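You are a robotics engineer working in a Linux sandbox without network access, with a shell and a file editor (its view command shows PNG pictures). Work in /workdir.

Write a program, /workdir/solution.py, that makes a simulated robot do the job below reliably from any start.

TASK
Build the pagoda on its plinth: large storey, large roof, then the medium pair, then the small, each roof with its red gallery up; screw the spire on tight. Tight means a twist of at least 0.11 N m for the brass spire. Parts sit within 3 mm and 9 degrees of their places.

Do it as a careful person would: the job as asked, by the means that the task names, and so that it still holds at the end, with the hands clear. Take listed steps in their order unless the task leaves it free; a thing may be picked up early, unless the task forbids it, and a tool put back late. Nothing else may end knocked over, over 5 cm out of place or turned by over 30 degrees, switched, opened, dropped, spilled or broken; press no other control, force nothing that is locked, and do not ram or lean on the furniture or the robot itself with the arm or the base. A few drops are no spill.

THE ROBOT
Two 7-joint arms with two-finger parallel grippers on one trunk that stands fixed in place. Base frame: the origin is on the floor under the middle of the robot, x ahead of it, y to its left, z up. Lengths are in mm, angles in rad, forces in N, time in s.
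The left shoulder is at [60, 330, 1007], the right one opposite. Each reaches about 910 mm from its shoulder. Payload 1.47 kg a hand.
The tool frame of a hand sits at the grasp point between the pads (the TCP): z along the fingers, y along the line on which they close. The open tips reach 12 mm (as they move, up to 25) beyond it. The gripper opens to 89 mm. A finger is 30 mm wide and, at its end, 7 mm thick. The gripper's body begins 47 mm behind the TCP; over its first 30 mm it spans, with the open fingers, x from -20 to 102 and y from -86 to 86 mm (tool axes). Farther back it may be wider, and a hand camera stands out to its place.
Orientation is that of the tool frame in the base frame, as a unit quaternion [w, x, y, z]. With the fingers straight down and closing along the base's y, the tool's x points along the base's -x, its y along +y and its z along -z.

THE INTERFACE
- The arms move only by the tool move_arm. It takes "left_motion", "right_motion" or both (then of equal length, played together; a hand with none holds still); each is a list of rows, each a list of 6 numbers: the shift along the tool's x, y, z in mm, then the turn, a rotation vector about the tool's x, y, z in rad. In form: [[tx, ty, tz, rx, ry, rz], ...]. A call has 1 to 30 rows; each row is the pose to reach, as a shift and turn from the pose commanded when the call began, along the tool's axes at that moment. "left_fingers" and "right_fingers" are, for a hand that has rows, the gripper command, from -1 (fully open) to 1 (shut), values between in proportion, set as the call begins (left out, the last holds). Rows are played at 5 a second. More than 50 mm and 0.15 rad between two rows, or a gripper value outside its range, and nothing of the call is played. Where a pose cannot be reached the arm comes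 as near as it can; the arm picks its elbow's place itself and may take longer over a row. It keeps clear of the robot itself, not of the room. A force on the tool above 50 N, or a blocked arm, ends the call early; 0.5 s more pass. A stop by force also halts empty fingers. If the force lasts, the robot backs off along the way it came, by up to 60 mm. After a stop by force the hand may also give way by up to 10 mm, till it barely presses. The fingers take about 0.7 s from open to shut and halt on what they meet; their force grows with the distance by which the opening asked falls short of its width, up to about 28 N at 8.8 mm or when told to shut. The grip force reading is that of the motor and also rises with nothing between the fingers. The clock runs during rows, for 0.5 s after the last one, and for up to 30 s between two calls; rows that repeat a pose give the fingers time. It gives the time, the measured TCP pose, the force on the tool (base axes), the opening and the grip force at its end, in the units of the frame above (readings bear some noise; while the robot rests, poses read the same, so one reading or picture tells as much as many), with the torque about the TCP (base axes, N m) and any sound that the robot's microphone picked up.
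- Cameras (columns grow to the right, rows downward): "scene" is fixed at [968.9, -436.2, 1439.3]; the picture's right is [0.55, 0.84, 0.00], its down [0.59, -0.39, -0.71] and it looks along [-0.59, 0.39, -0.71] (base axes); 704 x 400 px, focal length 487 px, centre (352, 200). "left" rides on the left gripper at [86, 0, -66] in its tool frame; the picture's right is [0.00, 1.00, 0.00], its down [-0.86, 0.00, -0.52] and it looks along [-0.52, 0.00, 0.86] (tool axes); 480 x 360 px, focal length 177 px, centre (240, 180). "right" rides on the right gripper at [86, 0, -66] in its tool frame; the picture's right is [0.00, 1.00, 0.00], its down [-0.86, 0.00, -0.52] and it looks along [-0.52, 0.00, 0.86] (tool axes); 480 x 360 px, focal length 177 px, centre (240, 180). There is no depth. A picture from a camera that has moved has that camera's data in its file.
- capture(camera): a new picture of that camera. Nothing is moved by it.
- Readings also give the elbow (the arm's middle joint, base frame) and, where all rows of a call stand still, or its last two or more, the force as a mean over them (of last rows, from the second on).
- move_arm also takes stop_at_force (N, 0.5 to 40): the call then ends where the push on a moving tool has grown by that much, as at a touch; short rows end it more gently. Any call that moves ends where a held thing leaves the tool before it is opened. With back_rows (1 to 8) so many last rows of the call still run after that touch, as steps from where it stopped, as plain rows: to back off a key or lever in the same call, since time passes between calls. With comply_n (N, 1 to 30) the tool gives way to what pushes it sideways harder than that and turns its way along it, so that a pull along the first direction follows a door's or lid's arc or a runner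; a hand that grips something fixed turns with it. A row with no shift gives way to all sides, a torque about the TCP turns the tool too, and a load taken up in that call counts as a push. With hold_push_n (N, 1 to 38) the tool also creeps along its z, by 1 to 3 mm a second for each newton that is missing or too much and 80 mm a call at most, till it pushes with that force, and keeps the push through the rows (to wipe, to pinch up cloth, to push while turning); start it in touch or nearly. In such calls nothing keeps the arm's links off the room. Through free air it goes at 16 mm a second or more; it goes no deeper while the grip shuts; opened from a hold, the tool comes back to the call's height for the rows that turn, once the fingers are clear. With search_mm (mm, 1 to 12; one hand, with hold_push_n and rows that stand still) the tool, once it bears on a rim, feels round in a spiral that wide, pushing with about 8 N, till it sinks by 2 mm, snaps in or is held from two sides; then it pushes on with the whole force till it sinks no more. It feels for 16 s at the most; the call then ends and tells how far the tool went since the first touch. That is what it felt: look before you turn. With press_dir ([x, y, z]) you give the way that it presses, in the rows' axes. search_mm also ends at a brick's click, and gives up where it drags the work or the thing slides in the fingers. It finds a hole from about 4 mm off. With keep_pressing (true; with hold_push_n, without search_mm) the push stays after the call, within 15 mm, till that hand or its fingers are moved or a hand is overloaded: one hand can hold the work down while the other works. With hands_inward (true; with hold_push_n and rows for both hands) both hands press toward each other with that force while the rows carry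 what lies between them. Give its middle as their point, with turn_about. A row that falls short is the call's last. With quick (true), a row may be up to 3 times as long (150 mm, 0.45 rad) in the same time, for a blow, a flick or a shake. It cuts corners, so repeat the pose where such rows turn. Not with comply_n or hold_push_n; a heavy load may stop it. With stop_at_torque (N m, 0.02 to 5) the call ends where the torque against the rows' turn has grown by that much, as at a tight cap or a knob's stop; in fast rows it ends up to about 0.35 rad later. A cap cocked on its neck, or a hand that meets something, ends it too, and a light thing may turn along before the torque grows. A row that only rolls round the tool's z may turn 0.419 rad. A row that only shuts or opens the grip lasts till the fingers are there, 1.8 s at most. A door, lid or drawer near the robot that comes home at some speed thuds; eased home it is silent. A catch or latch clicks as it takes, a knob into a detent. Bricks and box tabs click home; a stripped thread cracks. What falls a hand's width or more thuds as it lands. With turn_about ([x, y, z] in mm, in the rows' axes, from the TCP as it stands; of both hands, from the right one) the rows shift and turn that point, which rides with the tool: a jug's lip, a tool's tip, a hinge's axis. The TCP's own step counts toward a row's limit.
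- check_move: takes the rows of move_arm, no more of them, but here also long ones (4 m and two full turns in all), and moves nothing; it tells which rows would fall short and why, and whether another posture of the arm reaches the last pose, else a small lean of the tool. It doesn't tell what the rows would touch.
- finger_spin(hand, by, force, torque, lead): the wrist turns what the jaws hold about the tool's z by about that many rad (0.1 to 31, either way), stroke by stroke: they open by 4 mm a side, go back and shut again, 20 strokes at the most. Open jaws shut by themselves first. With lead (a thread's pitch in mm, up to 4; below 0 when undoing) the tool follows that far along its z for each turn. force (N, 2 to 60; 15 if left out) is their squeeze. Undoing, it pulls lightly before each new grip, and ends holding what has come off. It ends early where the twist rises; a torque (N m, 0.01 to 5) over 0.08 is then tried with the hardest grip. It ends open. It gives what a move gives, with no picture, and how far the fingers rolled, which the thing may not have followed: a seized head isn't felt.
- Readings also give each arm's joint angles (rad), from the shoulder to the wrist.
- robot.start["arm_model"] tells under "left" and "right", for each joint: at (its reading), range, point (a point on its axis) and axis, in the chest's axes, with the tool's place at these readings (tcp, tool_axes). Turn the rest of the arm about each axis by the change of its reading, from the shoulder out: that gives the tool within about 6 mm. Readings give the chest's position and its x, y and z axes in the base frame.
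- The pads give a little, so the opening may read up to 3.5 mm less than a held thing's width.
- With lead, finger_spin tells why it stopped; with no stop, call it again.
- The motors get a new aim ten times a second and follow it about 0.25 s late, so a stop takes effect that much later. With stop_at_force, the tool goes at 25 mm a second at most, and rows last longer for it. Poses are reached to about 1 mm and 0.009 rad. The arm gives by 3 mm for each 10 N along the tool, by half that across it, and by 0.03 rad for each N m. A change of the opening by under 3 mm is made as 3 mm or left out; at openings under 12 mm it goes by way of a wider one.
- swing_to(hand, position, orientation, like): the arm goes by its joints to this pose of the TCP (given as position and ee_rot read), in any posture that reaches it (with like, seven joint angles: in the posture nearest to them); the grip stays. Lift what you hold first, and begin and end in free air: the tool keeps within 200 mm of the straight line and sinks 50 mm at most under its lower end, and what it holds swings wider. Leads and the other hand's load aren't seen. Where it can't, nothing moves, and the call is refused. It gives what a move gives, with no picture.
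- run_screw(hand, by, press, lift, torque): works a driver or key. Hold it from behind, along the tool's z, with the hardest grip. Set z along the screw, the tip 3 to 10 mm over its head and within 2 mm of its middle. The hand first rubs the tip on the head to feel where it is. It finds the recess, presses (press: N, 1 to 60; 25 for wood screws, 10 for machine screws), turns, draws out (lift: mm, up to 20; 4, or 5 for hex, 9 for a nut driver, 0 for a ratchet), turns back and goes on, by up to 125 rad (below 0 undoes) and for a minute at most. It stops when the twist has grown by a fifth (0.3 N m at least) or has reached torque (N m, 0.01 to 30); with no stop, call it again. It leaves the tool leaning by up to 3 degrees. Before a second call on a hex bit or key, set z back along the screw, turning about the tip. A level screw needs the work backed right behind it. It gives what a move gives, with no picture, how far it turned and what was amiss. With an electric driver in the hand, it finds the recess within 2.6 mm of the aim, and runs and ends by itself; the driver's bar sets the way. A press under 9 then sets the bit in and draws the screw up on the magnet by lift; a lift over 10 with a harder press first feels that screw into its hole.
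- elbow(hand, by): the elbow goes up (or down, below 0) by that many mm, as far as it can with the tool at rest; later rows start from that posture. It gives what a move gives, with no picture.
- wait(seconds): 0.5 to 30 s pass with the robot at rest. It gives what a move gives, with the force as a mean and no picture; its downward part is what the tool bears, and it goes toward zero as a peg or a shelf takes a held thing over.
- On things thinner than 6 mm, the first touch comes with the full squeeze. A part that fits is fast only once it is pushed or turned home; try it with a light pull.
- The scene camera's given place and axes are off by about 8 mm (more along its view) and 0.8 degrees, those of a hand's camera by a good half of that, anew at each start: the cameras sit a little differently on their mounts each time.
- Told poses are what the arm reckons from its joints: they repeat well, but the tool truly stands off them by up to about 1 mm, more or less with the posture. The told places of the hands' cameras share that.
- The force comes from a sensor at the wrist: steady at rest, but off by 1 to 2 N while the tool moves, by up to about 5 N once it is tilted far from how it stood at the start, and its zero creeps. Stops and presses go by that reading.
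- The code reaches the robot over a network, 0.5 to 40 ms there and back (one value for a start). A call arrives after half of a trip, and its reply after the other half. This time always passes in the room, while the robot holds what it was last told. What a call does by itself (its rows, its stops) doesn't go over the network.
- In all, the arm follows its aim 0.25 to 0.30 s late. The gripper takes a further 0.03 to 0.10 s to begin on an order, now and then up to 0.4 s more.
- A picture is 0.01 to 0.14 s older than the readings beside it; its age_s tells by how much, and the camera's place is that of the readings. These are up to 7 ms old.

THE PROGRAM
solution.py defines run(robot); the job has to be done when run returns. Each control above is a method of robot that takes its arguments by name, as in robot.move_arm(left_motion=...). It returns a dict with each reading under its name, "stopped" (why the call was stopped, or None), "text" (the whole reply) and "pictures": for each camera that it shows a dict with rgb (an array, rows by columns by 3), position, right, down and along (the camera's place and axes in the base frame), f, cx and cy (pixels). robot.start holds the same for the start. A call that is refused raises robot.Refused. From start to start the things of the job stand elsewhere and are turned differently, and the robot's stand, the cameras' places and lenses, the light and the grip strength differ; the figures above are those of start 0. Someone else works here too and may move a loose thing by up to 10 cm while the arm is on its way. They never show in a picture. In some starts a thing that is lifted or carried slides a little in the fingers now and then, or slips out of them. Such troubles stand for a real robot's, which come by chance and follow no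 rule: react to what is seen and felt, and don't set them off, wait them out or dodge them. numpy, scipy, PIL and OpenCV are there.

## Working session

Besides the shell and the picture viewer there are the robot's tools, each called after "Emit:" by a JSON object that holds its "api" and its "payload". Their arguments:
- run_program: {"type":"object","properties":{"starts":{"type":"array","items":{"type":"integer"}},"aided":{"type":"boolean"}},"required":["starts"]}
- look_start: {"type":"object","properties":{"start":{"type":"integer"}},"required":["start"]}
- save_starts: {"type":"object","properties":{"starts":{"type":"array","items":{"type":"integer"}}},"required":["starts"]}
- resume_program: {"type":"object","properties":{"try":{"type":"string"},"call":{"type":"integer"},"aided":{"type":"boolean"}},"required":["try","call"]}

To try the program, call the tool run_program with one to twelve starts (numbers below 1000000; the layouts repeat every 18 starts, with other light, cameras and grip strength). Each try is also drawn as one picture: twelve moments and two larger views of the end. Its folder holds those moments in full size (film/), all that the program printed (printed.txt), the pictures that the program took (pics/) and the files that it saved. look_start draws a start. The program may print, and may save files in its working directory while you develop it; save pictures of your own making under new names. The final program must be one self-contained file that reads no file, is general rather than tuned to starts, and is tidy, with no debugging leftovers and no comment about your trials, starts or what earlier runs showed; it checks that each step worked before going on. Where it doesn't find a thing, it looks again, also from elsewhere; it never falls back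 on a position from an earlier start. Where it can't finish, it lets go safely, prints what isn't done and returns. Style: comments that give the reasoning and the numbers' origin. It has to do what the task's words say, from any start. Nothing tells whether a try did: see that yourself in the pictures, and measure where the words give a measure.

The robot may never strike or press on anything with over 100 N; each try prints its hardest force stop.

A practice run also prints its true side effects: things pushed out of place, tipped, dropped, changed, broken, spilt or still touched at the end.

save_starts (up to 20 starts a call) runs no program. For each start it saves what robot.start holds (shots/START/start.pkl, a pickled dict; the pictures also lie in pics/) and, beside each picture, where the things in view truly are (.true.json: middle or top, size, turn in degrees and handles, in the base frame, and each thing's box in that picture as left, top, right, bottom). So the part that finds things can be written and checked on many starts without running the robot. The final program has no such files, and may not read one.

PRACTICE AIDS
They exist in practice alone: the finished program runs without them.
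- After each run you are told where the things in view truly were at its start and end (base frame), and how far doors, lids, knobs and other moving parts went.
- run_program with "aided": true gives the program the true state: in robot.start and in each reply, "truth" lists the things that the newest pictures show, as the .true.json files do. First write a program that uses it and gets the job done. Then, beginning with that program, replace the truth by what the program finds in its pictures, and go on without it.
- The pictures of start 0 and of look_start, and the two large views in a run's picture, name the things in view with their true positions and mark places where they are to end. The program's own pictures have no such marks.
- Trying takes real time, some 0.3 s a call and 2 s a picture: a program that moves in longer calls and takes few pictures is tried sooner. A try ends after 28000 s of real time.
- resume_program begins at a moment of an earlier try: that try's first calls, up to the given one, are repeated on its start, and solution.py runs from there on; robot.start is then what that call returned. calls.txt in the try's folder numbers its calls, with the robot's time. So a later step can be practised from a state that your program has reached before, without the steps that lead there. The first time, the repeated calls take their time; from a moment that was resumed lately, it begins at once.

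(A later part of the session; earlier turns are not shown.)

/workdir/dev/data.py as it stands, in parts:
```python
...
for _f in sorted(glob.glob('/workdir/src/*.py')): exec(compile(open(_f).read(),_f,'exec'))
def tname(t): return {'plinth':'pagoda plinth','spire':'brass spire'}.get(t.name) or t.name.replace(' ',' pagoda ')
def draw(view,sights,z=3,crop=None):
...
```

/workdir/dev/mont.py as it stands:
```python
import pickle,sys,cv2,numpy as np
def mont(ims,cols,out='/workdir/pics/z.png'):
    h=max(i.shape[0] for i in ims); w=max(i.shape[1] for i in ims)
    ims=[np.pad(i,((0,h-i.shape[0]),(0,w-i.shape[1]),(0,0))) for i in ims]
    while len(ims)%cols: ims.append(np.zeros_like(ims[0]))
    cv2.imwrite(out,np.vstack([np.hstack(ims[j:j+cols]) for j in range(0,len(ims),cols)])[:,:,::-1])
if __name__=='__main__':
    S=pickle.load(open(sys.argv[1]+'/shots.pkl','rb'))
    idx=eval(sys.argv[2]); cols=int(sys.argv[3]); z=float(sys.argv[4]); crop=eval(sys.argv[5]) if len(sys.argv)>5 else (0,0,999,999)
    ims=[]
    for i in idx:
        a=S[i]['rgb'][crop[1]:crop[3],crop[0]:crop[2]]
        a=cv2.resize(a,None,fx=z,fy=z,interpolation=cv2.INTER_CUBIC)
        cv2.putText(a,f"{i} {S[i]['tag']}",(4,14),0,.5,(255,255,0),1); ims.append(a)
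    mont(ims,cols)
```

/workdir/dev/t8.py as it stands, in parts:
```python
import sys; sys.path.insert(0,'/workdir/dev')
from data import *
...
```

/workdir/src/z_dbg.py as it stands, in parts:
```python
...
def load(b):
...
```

View /workdir/runs/018_start15/film.png

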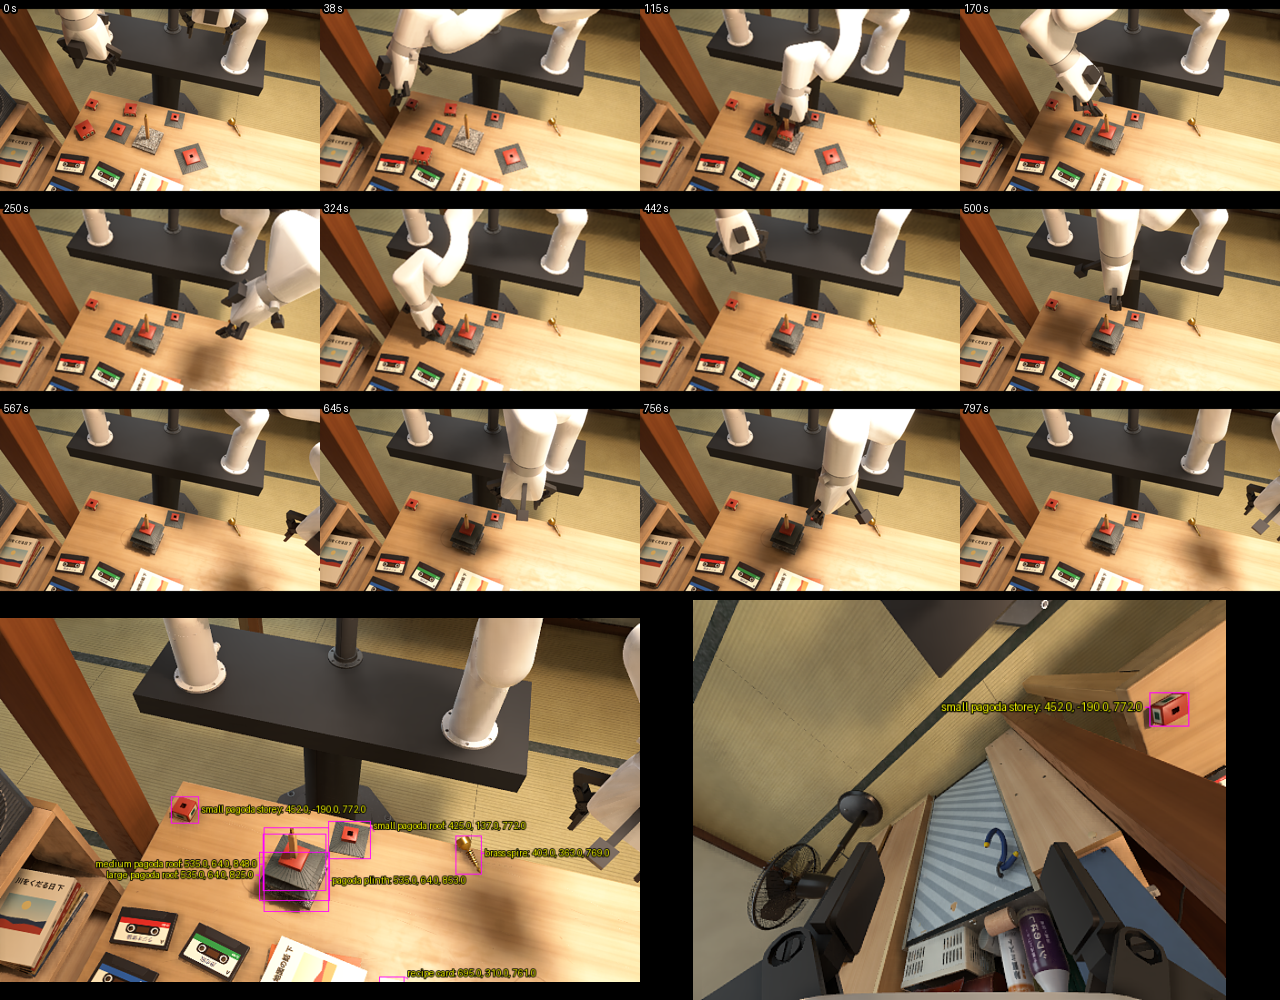

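```bash
cd /workdir && cat > /tmp/a.py <<'E'
import sys; sys.path.insert(0,'/workdir/dev')
from data import *
for r,c,nm in (('016_start4',138,'medium roof'),('018_start6',125,'small storey'),('018_start15',22,'large storey'),('018_start15',110,'medium storey'),('018_start23',157,'small roof')):
    N=[n for g in pickle.load(open(f'runs/{r}/notes.pkl','rb')) for n in g]
    a=[n for n in N if n['call']==c][0]; b=[n for n in N if n['call']>c][0]; tn=nm.replace(' ',' pagoda ')
    print(r,nm,'tool z',a['view']['hand'][:3,2],'from',a['truth'][tn]['centre'],'to',b['truth'][tn]['centre'],'plinth',a['truth']['pagoda plinth']['centre'],b['truth']['pagoda plinth']['centre'])
E
OMP_NUM_THREADS=1 python3 /tmp/a.py; sed -n '/spire$/,$p' runs/018_start14/log.txt | cut -c1-230 | sed 's/res \[[^]]*\]//' | tail -62
```

```text
016_start4 medium roof tool z [ 0.41 -0.1  -0.91] from [668.0, -114.0, 772.0] to [749.0, -101.0, 778.0] plinth [662.0, -1.0, 853.0] [662.0, -1.0, 853.0]
018_start6 small storey tool z [-0.5  -0.03 -0.87] from [340.0, 50.0, 772.0] to [541.0, 402.0, 18.0] plinth [470.0, -55.0, 853.0] [470.0, -55.0, 853.0]
018_start15 large storey tool z [ 0.42 -0.35 -0.84] from [563.0, -168.0, 776.0] to [640.0, -65.0, 782.0] plinth [535.0, 64.0, 853.0] [535.0, 64.0, 853.0]
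018_start15 medium storey tool z [ 0.54  0.09 -0.84] from [436.0, -36.0, 774.0] to [200.0, 60.0, 68.0] plinth [535.0, 64.0, 853.0] [535.0, 64.0, 853.0]
018_start23 small roof tool z [ 0.05  0.5  -0.86] from [544.0, 374.0, 772.0] to [574.0, 294.0, 772.0] plinth [578.0, 150.0, 853.0] [578.0, 150.0, 853.0]
203  313   stroke 1.91 [ 1.09 -0.29  0.3  -0.01] 
206  316     grip 25.6 [-0.29  0.13  0.01]
207  321   stroke 3.48 [-0.66 -0.75 -0.1  -0.  ] 
210  324   saw plinth [0.65]  moved [-0.6  0.1  0. ] [0.2 0.  0.1] err [-0.5  0.3 -0.5] TRUE yaw -90.0 spire 21.0 [623.0, 218.0, 974.0]
212  327     grip 25.6 [ 0.01 -0.14  0.01]
213  332   stroke 1.91 [0.83 0.33 0.2  0.01] 
216  336     grip 25.6 [-0.08  0.21 -0.  ]
217  342   stroke 3.48 [-0.87 -0.83 -0.2   0.01] 
220  345   saw plinth [0.67]  moved [-0.1 -0.2  0.1] [ 0.1  0.  -0.1] err [-0.6  0.2 -0.4] TRUE yaw -90.0 spire -160.0 [623.0, 218.0, 973.0]
223  348     grip 25.6 [-0.26 -0.44  0.01] [ 0.01  0.01 -0.  ]
224  353   stroke 1.93 [ 1.16 -0.37 -0.5   0.02] 
227  356     grip 25.6 [ 0.15 -0.14  0.  ]
228  361   stroke 3.5 [-0.2  -0.36  0.2   0.02] 
231  365   saw plinth [0.66]  moved [ 0.3 -0.1  0.2] [ 0.1 -0.  -0. ] err [-0.3  0.1 -0.3] TRUE yaw -90.0 spire 18.0 [623.0, 218.0, 973.0]
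233  367     grip 25.6 [-0.28 -0.15  0.01]
234  373   stroke 1.94 [ 0.96 -1.03 -0.1   0.  ] 
237  376     grip 25.6 [0.   0.   0.01]
238  382   stroke 3.51 [-0.39 -1.15 -0.1  -0.02] 
241  385   saw plinth [0.66]  moved [-0.1  0.3  0. ] [ 0.2  0.  -0. ] err [-0.4  0.4 -0.5] TRUE yaw -90.0 spire -162.0 [623.0, 218.0, 972.0]
245  390     grip 25.6 [1.62 0.26 0.02] [ 0.3  -0.42  0.02] [0.18 0.15 0.02]
246  393   stroke 1.99 [ 0.63  1.84 -0.38  0.  ] 
255  401     grip 25.2 [ 0.03  1.7  -0.01] [0.07 1.54 0.01] [0.09 0.82 0.01] [-0.18  0.69  0.01] [-0.52  0.51  0.  ] [-0.81  0.77  0.  ] [0.05 0.14 0.01]
256  406   stroke 3.71 [ 0.87 -0.14 -0.   -0.01] 
259  409   saw plinth [0.59]  moved [-1.   0.8  0.6] [ 0.  -0.  -2.1] err [0.6 0.5 0.1] TRUE yaw -92.0 spire 5.0 [621.0, 219.0, 972.0]
263  414     grip 25.2 [ 0.06 -1.08  0.01] [-0.18 -1.09  0.01] [0.13 0.1  0.01]
264  418   stroke 1.55 [ 0.51 -0.59 -0.5   0.01] 
272  425     grip 24.8 [ 0.25 -2.13  0.01] [ 0.04 -1.53 -0.  ] [-0.15 -1.69 -0.02] [-0.16 -1.69 -0.  ] [-0.09 -0.62  0.01] [-0.24 -0.09  0.01]
273  430   stroke 3.25 [ 0.05 -2.06 -0.2  -0.03] 
276  433   saw plinth [0.59]  moved [0.2 0.3 0. ] [ 0.3  0.3 -1. ] err [ 0.3  0.4 -0.5] TRUE yaw -93.0 spire 171.0 [622.0, 219.0, 971.0]
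278  436     grip 24.8 [0.18 0.13 0.02]
279  441   stroke 1.68 [1.26 0.45 0.1  0.  ] 
282  445     grip 24.8 [-0.04  0.14  0.01]
283  448      > move_arm stopped in row 9 (left hand): the torque grew by the amount asked; the commanded pose is now the measured one
283  448   stroke 2.51 [ 0.54 -0.4   0.1  -0.07] stopped in row 9 (left hand): the torque grew by the amount 
286  451   saw plinth [0.58]  moved [ 0.2 -0.2  0.1] [0.2 0.1 0. ] err [ 0.2  0.4 -0.4] TRUE yaw -93.0 spire 33.0 [622.0, 219.0, 971.0]
289  454     grip 24.8 [-0.06 -1.49  0.02] [-0.43 -1.    0.08]
296  459   saw plinth [0.61]  moved [ 0.2 -1.1  0.1] [ 0.3  0.1 -1.2] err [ 0.4  0.1 -0.4] TRUE yaw -94.0 spire 18.0 [622.0, 218.0, 971.0]
303  464   saw plinth [0.61]  moved [ 0.  -0.   0.1] [  0.4  -0.  -11.4] err [ 0.2 -0.  -0.4] TRUE yaw -105.0 spire 4.0 [622.0, 218.0, 971.0]
303  464   tighten 24.8 [0.08 0.09 0.11 0.15 0.15 0.14 0.02 0.05 0.08 0.02 0.02 0.02] 
   push [1.49 1.09 0.81 0.05 0.48 0.14 0.9  1.99 1.95 1.3  2.33 2.47 1.41 2.47] fz -0.19619717476782325
307  469     grip 24.8 [ 0.65  1.43 -0.  ] [-0.29  0.4   0.22]
308  473   stroke 2.09 [ 1.39 -2.23  0.    0.03] 
311  476   saw plinth [0.62]  moved [ 0.2 -0.7  0. ] [ 0.2 -0.1  9.2] err [ 0.4 -0.5 -0.5] TRUE yaw 174.0 spire -86.0 [622.0, 218.0, 971.0]
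314  479     grip 24.8 [-0.04  1.72  0.02] [-0.33 -0.48  0.27]
315  483   stroke 1.81 [-0.17  1.13 -0.8   0.13] 
319  487     grip 24.8 [-0.54  1.13  0.01] [-1.3  -0.28  0.17]
320  491   stroke 3.4 [ 1.54 -0.65 -0.49  0.13] 
323  494   saw plinth [0.62]  moved [-1.3  0.9 -0.3] [ 0.1  0.3 -0.9] err [-0.3  0.6 -0.8] TRUE yaw -7.0 spire 91.0 [622.0, 218.0, 971.0]
326  498     grip 24.8 [ 0.36 -1.52  0.03] [0.9  0.34 0.21]
327  501   stroke 1.85 [ 1.5   0.62 -0.71  0.15] 
331  506     grip 24.8 [-0.62  0.99  0.03] [-0.21  0.68  0.25]
332  509   stroke 3.45 [ 0.6  -1.17 -0.    0.15] 
335  513   saw plinth [0.62]  moved [-0.2 -1.   0.1] [ 0.2 -0.1 -2.3] err [-0.1  0.4 -0.4] TRUE yaw 171.0 spire -92.0 [621.0, 217.0, 971.0]
337  515     grip 24.8 [-0.35 -0.1   0.01]
338  516      > move_arm stopped in row 2 (left hand): the torque grew by the amount asked; the commanded pose is now the measured one
338  516   stroke 0.32 [-0.09 -0.57 -0.5  -0.13] stopped in row 2 (left hand): the torque grew by the amount 
341  518   saw plinth [0.61]  moved [-0.1 -0.3 -0. ] [ 0.2 -0.1 -2.5] err [-0.3  0.1 -0.5] TRUE yaw 168.0 spire -94.0 [621.0, 217.0, 971.0]
343  521     grip 24.8 [-0.09  0.2   0.01]
345  522   tighten 24.8 [0.26 0.18] 
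   push [0.22 0.66 0.72] fz -0.3016702746101785
349  528   saw plinth [0.71 0.58]  moved [-0.9 -0.1 -0.3] [ 0.3 -0.1 -2.6] err [-0.  -0.1 -0.8] TRUE yaw 165.0 spire -97.0 [620.0, 217.0, 971.0]
349  528   on post? spire 0.62/0.9 [-0.  0.  1.] Y 0.63/0.9 [ 1. -1.  0.] Y
```

```bash
cd /workdir && for s in 3 7 10 11 12 16 17 18 23; do echo == $s; sed -n '/the torque grew/,$p' runs/018_start$s/log.txt | grep -v "> move_arm\|on post" | sed 's/saw plinth.*TRUE//; s/stopped in.*/STOP/; s/ fz.*//; s/  */ /g' | cut -c1-200; done
```

```text
== 3
275 438 stroke 1.42 [ 0.12 -0.3 0.3 0.02] STOP
278 441 yaw -95.0 spire 143.0 [583.0, -12.0, 971.0]
281 444 grip 25.9 [ 0.06 -0.67 -0.01] [-0.23 -0.38 0.08]
288 449 yaw -95.0 spire 132.0 [583.0, -12.0, 971.0]
294 454 tighten 24.8 [ 0.1 0.09 0.11 0.13 0.12 0.09 0.04 0.02 -0.03 0.05 0.15 0.18] 
 push [0.67 0.45 0.29 0.07 0.24 0.44 0.32 0.27 0.44 0.5 0.63 0.65 0.34 0.75]
298 459 yaw -95.0 spire 129.0 [583.0, -12.0, 971.0]
== 7
349 488 stroke 1.67 [-0.13 -0.02 -0.1 -0.02] STOP
352 490 yaw -84.0 spire 41.0 [576.0, -103.0, 971.0]
354 493 grip 24.8 [0.09 0.21 0.01]
361 498 yaw -85.0 spire 27.0 [576.0, -103.0, 971.0]
363 500 tighten 24.8 [0.06 0.07 0.1 0.11 0.12 0.15 0.18 0.19] 
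 push [0.22 0.58 0.35 0.23 0.07 0.59 0.48 0.03 0.44]
367 504 yaw -85.0 spire 23.0 [576.0, -103.0, 971.0]
== 10
329 491 stroke 0.94 [ 0.22 0.17 -0.1 -0.09] STOP
332 493 yaw -87.0 spire 125.0 [510.0, -49.0, 971.0]
335 497 grip 26.1 [ 0.56 -0.58 -0.01] [-0.01 0. 0.11]
342 501 yaw -87.0 spire 118.0 [510.0, -49.0, 971.0]
346 504 tighten 24.8 [ 0.14 0.15 0.17 0.11 0.1 0.07 -0. -0.02 0.11 0.19] 
 push [0.81 0.01 0.25 0.26 0.43 0.67 0.54 0.36 0.54 0.55 0.47 0.48]
350 509 yaw -87.0 spire 116.0 [510.0, -49.0, 971.0]
== 11
326 500 stroke 0.86 [-0.7 -0.12 0. -0.1 ] STOP
329 502 yaw 84.0 spire 136.0 [640.0, 62.0, 971.0]
332 506 grip 25.9 [ 0.35 -0.84 -0.01] [-0.79 -0.43 0.14]
339 511 yaw 84.0 spire 131.0 [640.0, 62.0, 971.0]
346 516 yaw 81.0 spire 127.0 [640.0, 62.0, 971.0]
353 522 yaw 69.0 spire 113.0 [639.0, 63.0, 971.0]
353 522 tighten 24.8 [ 0.14 0.08 0.14 0.11 0.08 0.06 0.02 -0.06 -0. 0.05 0.1 0.05 -0. 0.07 0.07 0.13 0.14 0.1 ] 
 push [0.9 0.9 0.59 1.66 0.43 0.32 0.22 0.1 0.45 0.37 0.61 2.42 1.38 1.65 2.97 1.67 1.42 1.46 1.93 1.32]
358 528 grip 24.8 [ 0.06 -1.46 0.01] [ 2.12 -0.98 0.04] [0.66 1.88 0.09]
359 529 stroke 1.07 [ 0.65 -0.27 -0.01 -0.15] STOP
362 532 yaw 63.0 spire 106.0 [639.0, 63.0, 971.0]
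366 536 grip 24.8 [0.12 1.3 0.02] [-1.18 1.07 0.02] [-0.76 0. 0.13]
368 537 tighten 24.8 [0.23 0.22] 
 push [1.31 1.59 0.76 0.44 0.72]
372 543 yaw 61.0 spire 101.0 [639.0, 61.0, 971.0]
== 12
322 497 stroke 0.87 [-0.12 -0.02 0.1 -0.07] STOP
325 500 yaw 85.0 spire 29.0 [575.0, 118.0, 971.0]
328 503 grip 24.8 [-0.24 0.44 0. ] [-0.37 0.48 0.08]
335 508 yaw 84.0 spire 15.0 [575.0, 118.0, 971.0]
336 509 tighten 24.8 [0.08 0.11 0.14 0.14 0.13 0.19 0.21] 
 push [0.5 0.61 0.29 0.2 0.29 0.95 1.37 0.16 0.5 ]
340 515 yaw 84.0 spire 12.0 [575.0, 118.0, 971.0]
== 16
341 536 stroke 2.62 [-0.04 -0.28 0.1 -0.06] STOP
344 539 yaw -86.0 spire 133.0 [562.0, 118.0, 971.0]
349 544 grip 25.9 [ 0.37 1.05 -0.02] [-0.33 0.78 0.05] [-0.25 0.71 0.05] [-0.28 0.28 0.07]
356 549 yaw -87.0 spire 121.0 [562.0, 118.0, 971.0]
363 554 yaw -87.0 spire 120.0 [562.0, 118.0, 971.0]
366 557 tighten 24.7 [ 0.1 0.11 0.07 0.14 0.11 0.06 0.08 0.05 0.04 -0.01 0.06 0.14 0.08 0.16 0.21] 
 push [1.12 0.85 0.75 0.4 0.32 0.62 1.26 0.29 0.79 0.27 0.46 0.47 0.63 0.69 0.37 0.35 1.24 0.42 0.54]
370 562 yaw -88.0 spire 114.0 [563.0, 117.0, 971.0]
== 17
296 464 stroke 2.81 [ 0.66 0.06 -0.1 -0.02] STOP
299 467 yaw -91.0 spire 117.0 [577.0, 23.0, 971.0]
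302 470 grip 26.0 [-0.51 -1.21 -0.01] [-0.55 -0.48 0.09]
309 474 yaw -91.0 spire 112.0 [577.0, 23.0, 971.0]
312 477 tighten 24.9 [0.13 0.15 0.11 0.07 0.01 0.03 0.13 0.18 0.19] 
 push [1.32 0.73 0.32 0.19 0.32 0.41 0.42 0.11 0.28 0.16 0.34]
316 482 yaw -91.0 spire 108.0 [577.0, 23.0, 971.0]
== 18
319 494 stroke 2.7 [-0.63 0.09 0.1 -0.04] STOP
322 497 yaw -89.0 spire -4.0 [603.0, -128.0, 971.0]
326 502 grip 25.9 [-0.2 1.65 0. ] [0.28 0.75 0.03] [0.15 0.24 0.03]
333 506 yaw -89.0 spire -18.0 [603.0, -128.0, 971.0]
340 512 yaw -91.0 spire -20.0 [603.0, -129.0, 971.0]
344 515 tighten 24.8 [ 0.07 0.07 0.08 0.11 0.12 0.01 0.04 0.02 -0.03 -0.04 0.12 0.09 0.05 0.15 0.19 0.18] 
 push [1.66 0.8 0.28 0.38 0.34 0.15 0.15 0.37 2.45 1.1 0.66 0.42 0.16 0.23 1.16 1.9 0.8 0.23 0.11]
348 520 yaw -92.0 spire -29.0 [602.0, -129.0, 971.0]
== 23
382 550 stroke 3.0 [ 0.12 0.78 0.1 -0.07] STOP
385 553 yaw -25.0 spire 123.0 [579.0, 151.0, 971.0]
387 556 grip 24.8 [ 0.08 -0.31 0.01]
394 560 yaw -25.0 spire 109.0 [579.0, 151.0, 971.0]
395 561 tighten 24.8 [0.07 0.09 0.11 0.11 0.15 0.16 0.17] 
 push [0.32 0.19 0.43 0.36 0.34 0.27 0.08 0.13]
399 567 yaw -25.0 spire 107.0 [579.0, 151.0, 971.0]
```

```bash
cd /workdir && for s in 23 7; do echo == $s; sed -n '/ spire$/,/the torque grew/p' runs/018_start$s/log.txt | grep -v "> move_arm\|on post\|plan\|state\|saw spire" | sed 's/saw plinth.*TRUE//; s/stopped in.*/STOP/; s/ fz.*//; s/  */ /g' | sed -E 's/(grip [0-9.]+ \[[^]]*\]).*(\[[^]]*\])$/\1..\2/' | cut -c1-100 | paste -sd'|' | fold -w 3000; done
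```

```text
== 23
195 303 spire|204 314 grip 25.8 28.0 off [ 0.33 0.04 -0.22 -0.31 0.21 -0.12]|210 325 saw plinth [0.68 0.63] res [0.34 0.34] moved [ 0.8 0.2 -0.3] [ 0. -0. 0.1] err [ 0.2 -0.7 -0|213 332 lower 177.0 -> 179.6 [0.2 0.9 0. ]|223 342 yaw 2.0 spire 138.0 [578.0, 150.0, 975.0]|228 352 grip 24.8 [ 0.54 -1.4 0.02]..[ 0.24 -0.13 0.03]|231 355 yaw 2.0 spire 132.0 [578.0, 150.0, 975.0]|235 359 grip 24.8 [ 0.19 -1.49 0.01]..[ 0.01 -0.3 0.02]|236 363 stroke 1.99 [ 0.99 1.62 -1.08 0.01] |244 370 grip 24.8 [-0.02 1.5 0.01]..[0.01 0.19 0.01]|245 374 stroke 3.68 [ 1.15 1.37 -0.3 -0.01] |248 378 yaw 1.0 spire -59.0 [577.0, 149.0, 974.0]|253 383 grip 24.8 [ 0.35 -1.64 -0.01]..[-0.14 -0.37 0.02]|254 386 stroke 1.56 [ 0.82 -1.24 0.1 -0.02] |263 394 grip 24.8 [-0.58 -2.04 0.01]..[ 0.19 -0.25 0.01]|264 398 stroke 3.28 [-1.05 -2. -1.19 0.02] |267 402 yaw -4.0 spire 107.0 [580.0, 149.0, 974.0]|277 411 grip 24.8 [-0.1 2.06 0.01]..[0.05 1.47 0.01]|278 415 stroke 1.91 [ 1.53 2.81 -0.07 0.01] |289 424 grip 24.8 [ 0.35 1.74 -0.01]..[-0.32 0.7 0.02]|290 429 stroke 3.67 [ 0.27 1.54 -0.11 -0.01] |293 433 yaw -7.0 spire -96.0 [578.0, 149.0, 973.0]|300 439 grip 24.8 [-0.21 -1.85 -0.01]..[-0.22 0.03 0.01]|301 443 stroke 1.6 [-1.59 -2.16 -2.5 0.01] |312 454 grip 24.8 [-0.36 -1.99 -0. ]..[-0.74 -0.83 -0. ]|313 458 stroke 3.38 [ 1.18 1.78 -1. -0.03] |316 461 yaw -9.0 spire 65.0 [578.0, 151.0, 973.0]|325 469 grip 24.8 [-0.34 -1.9 -0.01]..[-0.17 -0.07 0.02]|326 473 stroke 1.98 [ 1.56 -1.54 0.2 -0. ] |330 477 grip 24.8 [-0.09 -0.5 -0.01]..[-0.21 -0.31 0.01]|331 482 stroke 3.58 [-0.32 -1.51 -0.18 0.02] |334 486 yaw -12.0 spire -127.0 [580.0, 148.0, 972.0]|344 494 grip 24.8 [ 0.21 1.6 -0.01]..[-0.25 1.34 0.02]|345 498 stroke 2.21 [1.48 1.79 0.52 0.01] |348 500 yaw -13.0 spire 132.0 [579.0, 148.0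, 972.0]|355 507 grip 24.8 [-0.26 -1.33 -0.01]..[-0.3 -0.04 0.01]|356 511 stroke 2.01 [-1.81 -0.62 -0.21 0.02] |360 516 grip 24.8 [-0.11 -0.4 -0. ]..[-0.02 -0.2 -0. ]|361 521 stroke 3.61 [-0.94 1.64 -0.1 -0. ] |364 525 yaw -19.0 spire -56.0 [578.0, 151.0, 971.0]|369 529 grip 24.8 [-0.23 1.78 0. ]..[ 0.2 -0.16 -0. ]|370 536 stroke 1.49 [-2.09 -2.6 -3.1 0.02] |381 545 grip 24.8 [ 0.67 -2.38 0.01]..[ 1.16 -0.87 0.01]
== 7
173 253 spire|180 262 grip 25.8 23.3 off [ 0.6 0.21 -0.16 0.12 -0.11 -0.12]|187 272 saw plinth [0.61 0.59] res [0.35 0.4 ] moved [ 0.4 0.4 -0.1] [-0. -0.2 0.1] err [ 0.1 0.8 -0|190 280 lower 177.0 -> 181.3 [-0.4 0.4 0.3]|201 290 yaw -71.0 spire 42.0 [574.0, -100.0, 975.0]|210 301 grip 24.8 [-0.25 2.23 0. ]..[-0.05 0.18 0.01]|213 303 yaw -71.0 spire 36.0 [574.0, -100.0, 975.0]|217 307 grip 24.8 [-0.34 -1.15 -0.02]..[-0.27 -0.1 -0. ]|218 313 stroke 1.46 [-0.56 0. 0.1 -0.01] |225 319 grip 24.8 [ 0.39 -1.93 0. ]..[-0. -0.07 0.01]|226 324 stroke 3.12 [ 1.05 -0.66 0.4 0.01] |229 327 yaw -71.0 spire -151.0 [574.0, -100.0, 974.0]|234 332 grip 24.8 [ 0.26 0.32 -0. ]..[0.13 0.33 0. ]|235 336 stroke 1.63 [ 0.79 1.1 0.4 -0.02] |238 339 grip 24.8 [ 0.08 -0.27 0.01]|239 344 stroke 3.2 [ 0.33 1.42 -0.19 0. ] |242 348 yaw -74.0 spire 25.0 [574.0, -99.0, 974.0]|250 356 grip 24.8 [ 0.45 -2.08 -0. ]..[-0.04 -0.08 0.01]|251 360 stroke 1.78 [ 1.55 0.34 0.1 -0. ] |255 365 grip 24.8 [-0.23 0.68 0.01]..[0.22 0.09 0.02]|256 369 stroke 3.37 [-0.01 -1.78 -0.1 0.02] |259 372 yaw -78.0 spire -165.0 [575.0, -101.0, 973.0]|269 380 grip 24.8 [0.06 2.78 0.01]..[ 0.26 -1.24 0.02]|270 385 stroke 2.0 [-0.09 1.85 0.11 -0. ] |276 391 grip 24.8 [ 0.3 1.68 -0.02]..[0.2 0.27 0. ]|277 396 stroke 3.65 [ 0.81 1.67 -1. -0.02] |280 399 yaw -79.0 spire -1.0 [575.0, -100.0, 973.0]|283 402 grip 24.8 [-0.35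 -1.04 0.01]..[-0.05 -0.4 0.01]|284 406 stroke 1.48 [ 1.64 0.15 -0.2 -0.02] |292 413 grip 24.8 [-0.15 -1.55 0. ]..[0.04 0.14 0.02]|293 418 stroke 3.17 [-0.61 -1.78 -0.29 -0.01] |296 421 yaw -83.0 spire 170.0 [577.0, -103.0, 972.0]|304 428 grip 24.8 [-0.37 2.33 -0. ]..[-0.12 0.32 -0. ]|305 432 stroke 1.75 [ 0.29 3.1 -0.59 -0.01] |316 441 grip 24.8 [0.21 1.82 0. ]..[-1.22 -0.32 0.01]|317 446 stroke 3.52 [ 1.18 -0.43 -0.2 0.02] |320 449 yaw -84.0 spire -30.0 [576.0, -103.0, 972.0]|323 453 grip 24.8 [-0.41 -1.47 0.02]..[-0.17 -0.27 0.01]|324 458 stroke 1.97 [-0.55 0.47 0.1 0. ] |330 463 grip 24.8 [-0.24 -0.48 -0.01]..[-0.22 -0.18 -0. ]|331 467 stroke 3.62 [ 0.68 -0.38 -0.4 -0.03] |334 471 yaw -84.0 spire 145.0 [576.0, -103.0, 971.0]|344 479 grip 24.8 [ 0.03 -1.26 0. ]..[-0.3 -0.07 0. ]|345 484 stroke 1.62 [-0.08 -0.08 -0.3 0.01] |348 487 grip 24.8 [-0.08 0.27 0. ]
```

```bash
cd /workdir && grep -h "calib " runs/018_*/log.txt | cut -c1-150; grep -h "on post" runs/018_start{6,15}/log.txt | cut -c1-190 | sed 's/  */ /g'; grep -h -B3 "TROUBLE" runs/018_start{11,12,16}/log.txt | cut -c1-170
```

```text
 15   24   calib 26 mount [-3.12  0.54 -8.86  1.38  3.54  7.82] [0.31 0.3  0.27] res [0.17 0.34 0.63]
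 15   24   calib 26 mount [-3.12  0.57 -8.9   1.37  3.5   7.89] [0.24 0.27 0.17] res [0.17 0.34 0.66]
 15   22   calib 29 mount [ 0.94 -0.9  -2.35 -3.38  2.3  -1.47] [0.36 0.34 0.25] res [0.22 0.35 0.5 ]
 15   22   calib 29 mount [ 0.93 -0.91 -2.34 -3.37  2.32 -1.44] [0.28 0.29 0.16] res [0.21 0.35 0.49]
 16   24   calib 24 mount [ -0.81  -2.36   5.03   1.71 -10.16  -7.82] [0.26 0.31 0.33] res [0.27 0.41 0.65]
 16   24   calib 24 mount [ -0.82  -2.36   5.06   1.75 -10.    -8.07] [0.2  0.26 0.18] res [0.27 0.41 0.64]
 15   21   calib 26 mount [-0.92  4.39 12.17 -6.7  -0.98 -6.97] [0.3  0.28 0.28] res [ 0.27  0.5  60.97]
 15   21   calib 25 mount [-0.97  4.4  12.23 -6.59 -0.83 -6.98] [0.24 0.26 0.18] res [0.26 0.42 0.69]
 15   19   calib 26 mount [ 1.73  0.04 -6.66 -7.08 -9.42 -4.69] [0.31 0.3  0.24] res [0.19 0.32 0.39]
 15   19   calib 26 mount [ 1.68 -0.04 -6.67 -7.29 -9.34 -4.53] [0.22 0.26 0.15] res [0.19 0.31 0.39]
 17   25   calib 24 mount [-2.57 -2.69  1.63 -3.93 -2.75  3.55] [0.26 0.32 0.31] res [0.22 0.31 0.69]
 17   25   calib 24 mount [-2.58 -2.68  1.68 -3.77 -2.72  3.58] [0.21 0.28 0.19] res [0.22 0.31 0.69]
 16   24   calib 25 mount [-2.38 -0.65 -7.44 -0.89 -5.83 -2.88] [0.29 0.28 0.27] res [0.2  0.29 0.35]
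 16   24   calib 25 mount [-2.46 -0.69 -7.48 -1.03 -5.64 -2.78] [0.22 0.23 0.16] res [0.2  0.29 0.36]
 15   21   calib 25 mount [-0.05 -2.01  3.1  -3.6   4.01 -7.16] [0.35 0.49 0.3 ] res [0.22 0.31 0.41]
 15   21   calib 25 mount [-0.02 -2.03  3.09 -3.67  3.96 -7.28] [0.29 0.41 0.19] res [0.22 0.31 0.41]
 30   44   calib 26 mount [-1.52 -2.65 -6.54 -2.95  4.93 -8.71] [0.36 0.35 0.29] res [0.26 0.41 0.47]
 30   44   calib 26 mount [-1.49 -2.77 -6.57 -3.27  4.89 -8.81] [0.27 0.31 0.19] res [0.27 0.41 0.47]
 15   22   calib 27 mount [ 1.8  -0.   -3.17  0.65 -1.76 -9.33] [0.28 0.33 0.28] res [0.22 0.34 0.37]
 15   22   calib 27 mount [ 1.86 -0.01 -3.17  0.62 -1.89 -9.44] [0.23 0.3  0.18] res [0.22 0.34 0.37]
 16   24   calib 27 mount [-3.06 -1.84 -2.01 -7.76 -2.41 -8.23] [0.3  0.27 0.25] res [0.18 0.32 0.45]
 16   24   calib 27 mount [-3.07 -1.85 -2.03 -7.79 -2.37 -8.25] [0.22 0.23 0.15] res [0.18 0.32 0.45]
 19   28   calib 24 mount [ -1.1   -7.05 -10.43   3.53   1.1   -3.21] [0.37 0.36 0.3 ] res [0.2  0.35 0.71]
 19   28   calib 23 mount [ -1.13  -7.06 -10.42   3.48   1.15  -3.15] [0.26 0.33 0.19] res [0.19 0.31 0.4 ]
156  239   calib 6 mount [-4.55 -1.79 -5.42 12.88 -0.29 -4.76] [1.11 1.29 0.7 ] res [0.17 0.23 0.25]
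156  239   calib 6 mount [-4.6  -1.34 -5.3  14.14 -0.27 -4.39] [0.93 1.08 0.58] res [0.18 0.22 0.24]
176  268   calib 6 mount [-4.94 -1.08 -5.26 15.35  1.53 -5.09] [1.09 1.29 0.7 ] res [0.17 0.21 0.22]
176  268   calib 6 mount [-5.02 -0.93 -5.22 15.74  1.72 -4.95] [0.92 1.08 0.58] res [0.17 0.2  0.22]
198  302   calib 6 mount [-4.03 -0.93 -4.69 17.09 -3.27 -0.73] [1.11 1.29 0.71] res [0.17 0.21 0.25]
198  302   calib 6 mount [-3.89 -0.69 -4.6  17.83 -3.93 -0.31] [0.94 1.1  0.59] res [0.17 0.21 0.25]
219  336   calib 6 mount [-4.96  0.07 -3.97 19.85 -1.22  0.36] [1.11 1.29 0.72] res [0.18 0.2  0.2 ]
219  336   calib 6 mount [-5.09  0.08 -3.95 19.9  -0.88  0.56] [0.94 1.1  0.6 ] res [0.18 0.2  0.2 ]
239  372   calib 7 mount [-4.56 -1.92 -5.72 12.27  0.75 -8.94] [0.48 0.75 0.73] res [0.18 0.24 0.27]
239  372   calib 7 mount [-4.54 -2.   -5.76 12.01  0.76 -9.08] [0.46 0.72 0.47] res [0.18 0.24 0.27]
 18   23   calib 30 mount [ 1.    1.02  5.81 -6.05  8.27 -2.32] [0.24 0.27 0.23] res [0.2  0.26 0.29]
 18   23   calib 30 mount [ 0.99  1.02  5.8  -6.06  8.29 -2.29] [0.18 0.21 0.13] res [0.19 0.26 0.29]
103  156   calib 16 mount [ 1.71 -2.95  6.6   4.55 -1.58 -6.44] [0.44 0.38 0.32] res [0.2  0.26 0.29]
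103  156   calib 16 mount [ 1.71 -2.92  6.63  4.71 -1.59 -6.44] [0.33 0.31 0.22] res [0.2  0.26 0.3 ]
 43 68 on post? large storey 0.88/0.9 [-0. 0. 0.] Y 0.65/0.8 [-1. 1. -2.] Y
 68 108 on post? large roof 0.74/0.9 [-1. -1. -0.] Y 0.66/0.9 [-1. -0. -1.] Y
 96 148 on post? medium storey 0.87/0.9 [ 1. 1. -0.] Y 0.65/0.8 [ 0. -1. 0.] Y
119 182 on post? medium roof 0.76/0.9 [ 1. 0. -1.] Y 0.68/0.9 [ 0. -1. 0.] Y
140 208 on post? small storey 0.51/1.0 [9. 2. 2.] n 0.18/1.0 [10. 22. -2.] n 0.54/0.9 [ 3. 5. -2.] n 0.38/0.8 [ 1. -14. -14.] n
166 253 on post? small storey 0.53/1.0 [-2. 4. -1.] n 0.28/0.4 [ -2. 6. -24.] n 0.54/0.9 [-2. 1. -1.] Y 0.35/0.9 [ 4. -13. -14.] n
186 281 on post? small roof 0.38/1.0 [-7. 18. 8.] n 0.14/0.5 [ 6. 1. -29.] n 0.27/1.0 [-9. -0. -3.] n 0.51/0.9 [ 11. -20. -21.] n
208 316 on post? small roof 0.39/1.0 [ -3. 9. -10.] n 0.36/0.6 [-11. 0. -41.] n 0.43/0.9 [ -9. 2. -13.] n 0.23/0.9 [ 8. -22. 1.] n
229 351 on post? small roof 0.29/1.0 [ 5. 10. -5.] n 0.16/0.8 [ -3. 15. -30.] n 0.35/0.9 [ -5. 7. -13.] n 0.25/1.0 [ 20. -51. 39.] n
261 409 on post? small roof 0.19/0.7 [ 12. 1. -23.] n 0.72/0.7 [ 1. -3. -23.] n
272 420 on post? small roof 0.44/0.9 [ -3. 6. -11.] n 0.39/0.8 [ -3. 4. -17.] n 0.47/0.9 [ -2. 1. -12.] n 0.60/1.0 [ 3. -10. -9.] n
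 38 49 on post? large storey 0.09/0.8 [ 6. 3. -1.] n 0.16/0.9 [-4. -3. -2.] n 0.10/0.9 [-1. -2. 1.] Y 0.17/1.0 [2. 0. 2.] Y
 81 132 on post? large storey 0.65/1.0 [-1. -2. 6.] Y 0.83/0.9 [ 0. -1. -0.] Y 0.67/0.7 [-1. -1. -8.] Y 0.66/1.0 [1. 0. 1.] Y
104 170 on post? large roof 0.74/0.9 [ 0. 0. -1.] Y 0.73/0.9 [-0. -0. -1.] Y
126 196 on post? medium storey 0.56/0.9 [ 5. 1. -4.] n 0.29/0.8 [ 6. 7. -17.] n 0.55/1.0 [ 3. 3. -5.] n 0.41/0.9 [12. 0. -7.] n
181 307 on post? medium storey 0.76/0.7 [ 2. 1. -7.] Y 0.20/0.9 [-0. 6. -5.] n 0.63/0.9 [-2. 4. -4.] n 0.43/1.0 [21. 5. 13.] n
205 347 on post? medium roof 0.54/0.9 [ 0. -4. -20.] n 0.51/0.9 [ 9. 2. -11.] n
215 359 on post? medium roof 0.58/0.9 [ 5. 6. -11.] n 0.24/0.9 [ 2. 15. -6.] n 0.54/0.9 [ -4. 7. -11.] n 0.53/0.9 [ 8. 5. -9.] n
274 479 on post? medium roof 0.53/0.8 [ -3. -0. -14.] n 0.52/0.9 [ 1. -4. -22.] n 0.46/0.9 [ 5. -2. -14.] n 0.51/1.0 [10. 5. -7.] n
328 584 on post? medium roof 0.52/0.9 [ 5. 7. -10.] n 0.34/0.9 [ 0. 6. -18.] n 0.51/0.9 [ -4. 7. -12.] n 0.54/0.9 [ 7. 4. -12.] n
384 698 on post? medium roof 0.53/0.9 [ 5. 6. -12.] n 0.14/0.9 [ 1. 11. -6.] n 0.58/0.9 [ -4. 7. -12.] n 0.55/0.9 [ 5. 3. -18.] n
 87  139   plan left 0 0.39 [ 0.31  0.51  0.42  1.46 -0.58  0.8  -2.4 ]
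 92  148   saw medium roof [0.74] res [0.12] moved [ 0.7 -0.4 -0.3] [0.1 0.1 0. ] err [-0.4 -0.6 -0.8]
 94  149   saw medium roof [0.44] res [24.09] moved [-5.8 -6.4 -0.4] [-0.   0.  10.1] err [13.8 46.  -0.9]
 94  149 TROUBLE the medium roof is not where it should be
--
109  172   plan left 15 0.35 [ 1.22  0.49 -0.69  1.57  0.67  0.76  2.46]
114  179   saw small storey [0.78] res [0.26] moved [-1.   0.2  0.3] [-0.  -0.  -0.1] err [-0.6  0.6  0.8]
116  181   poor small storey [np.float64(0.12)]
116  181 TROUBLE the small storey is not where it should be
--
 66  107   plan left 15 0.22 [-0.16  0.22 -0.26  1.74  0.64  1.34  1.22]
 69  111   saw medium storey [0.85] res [0.18] moved [-1.  -0.6 -0.9] [-0.1  0.   0.5] err [-0.   0.1 -0.9]
 71  112   poor medium storey [np.float64(0.1)]
 71  112 TROUBLE the medium storey is not where it should be
```

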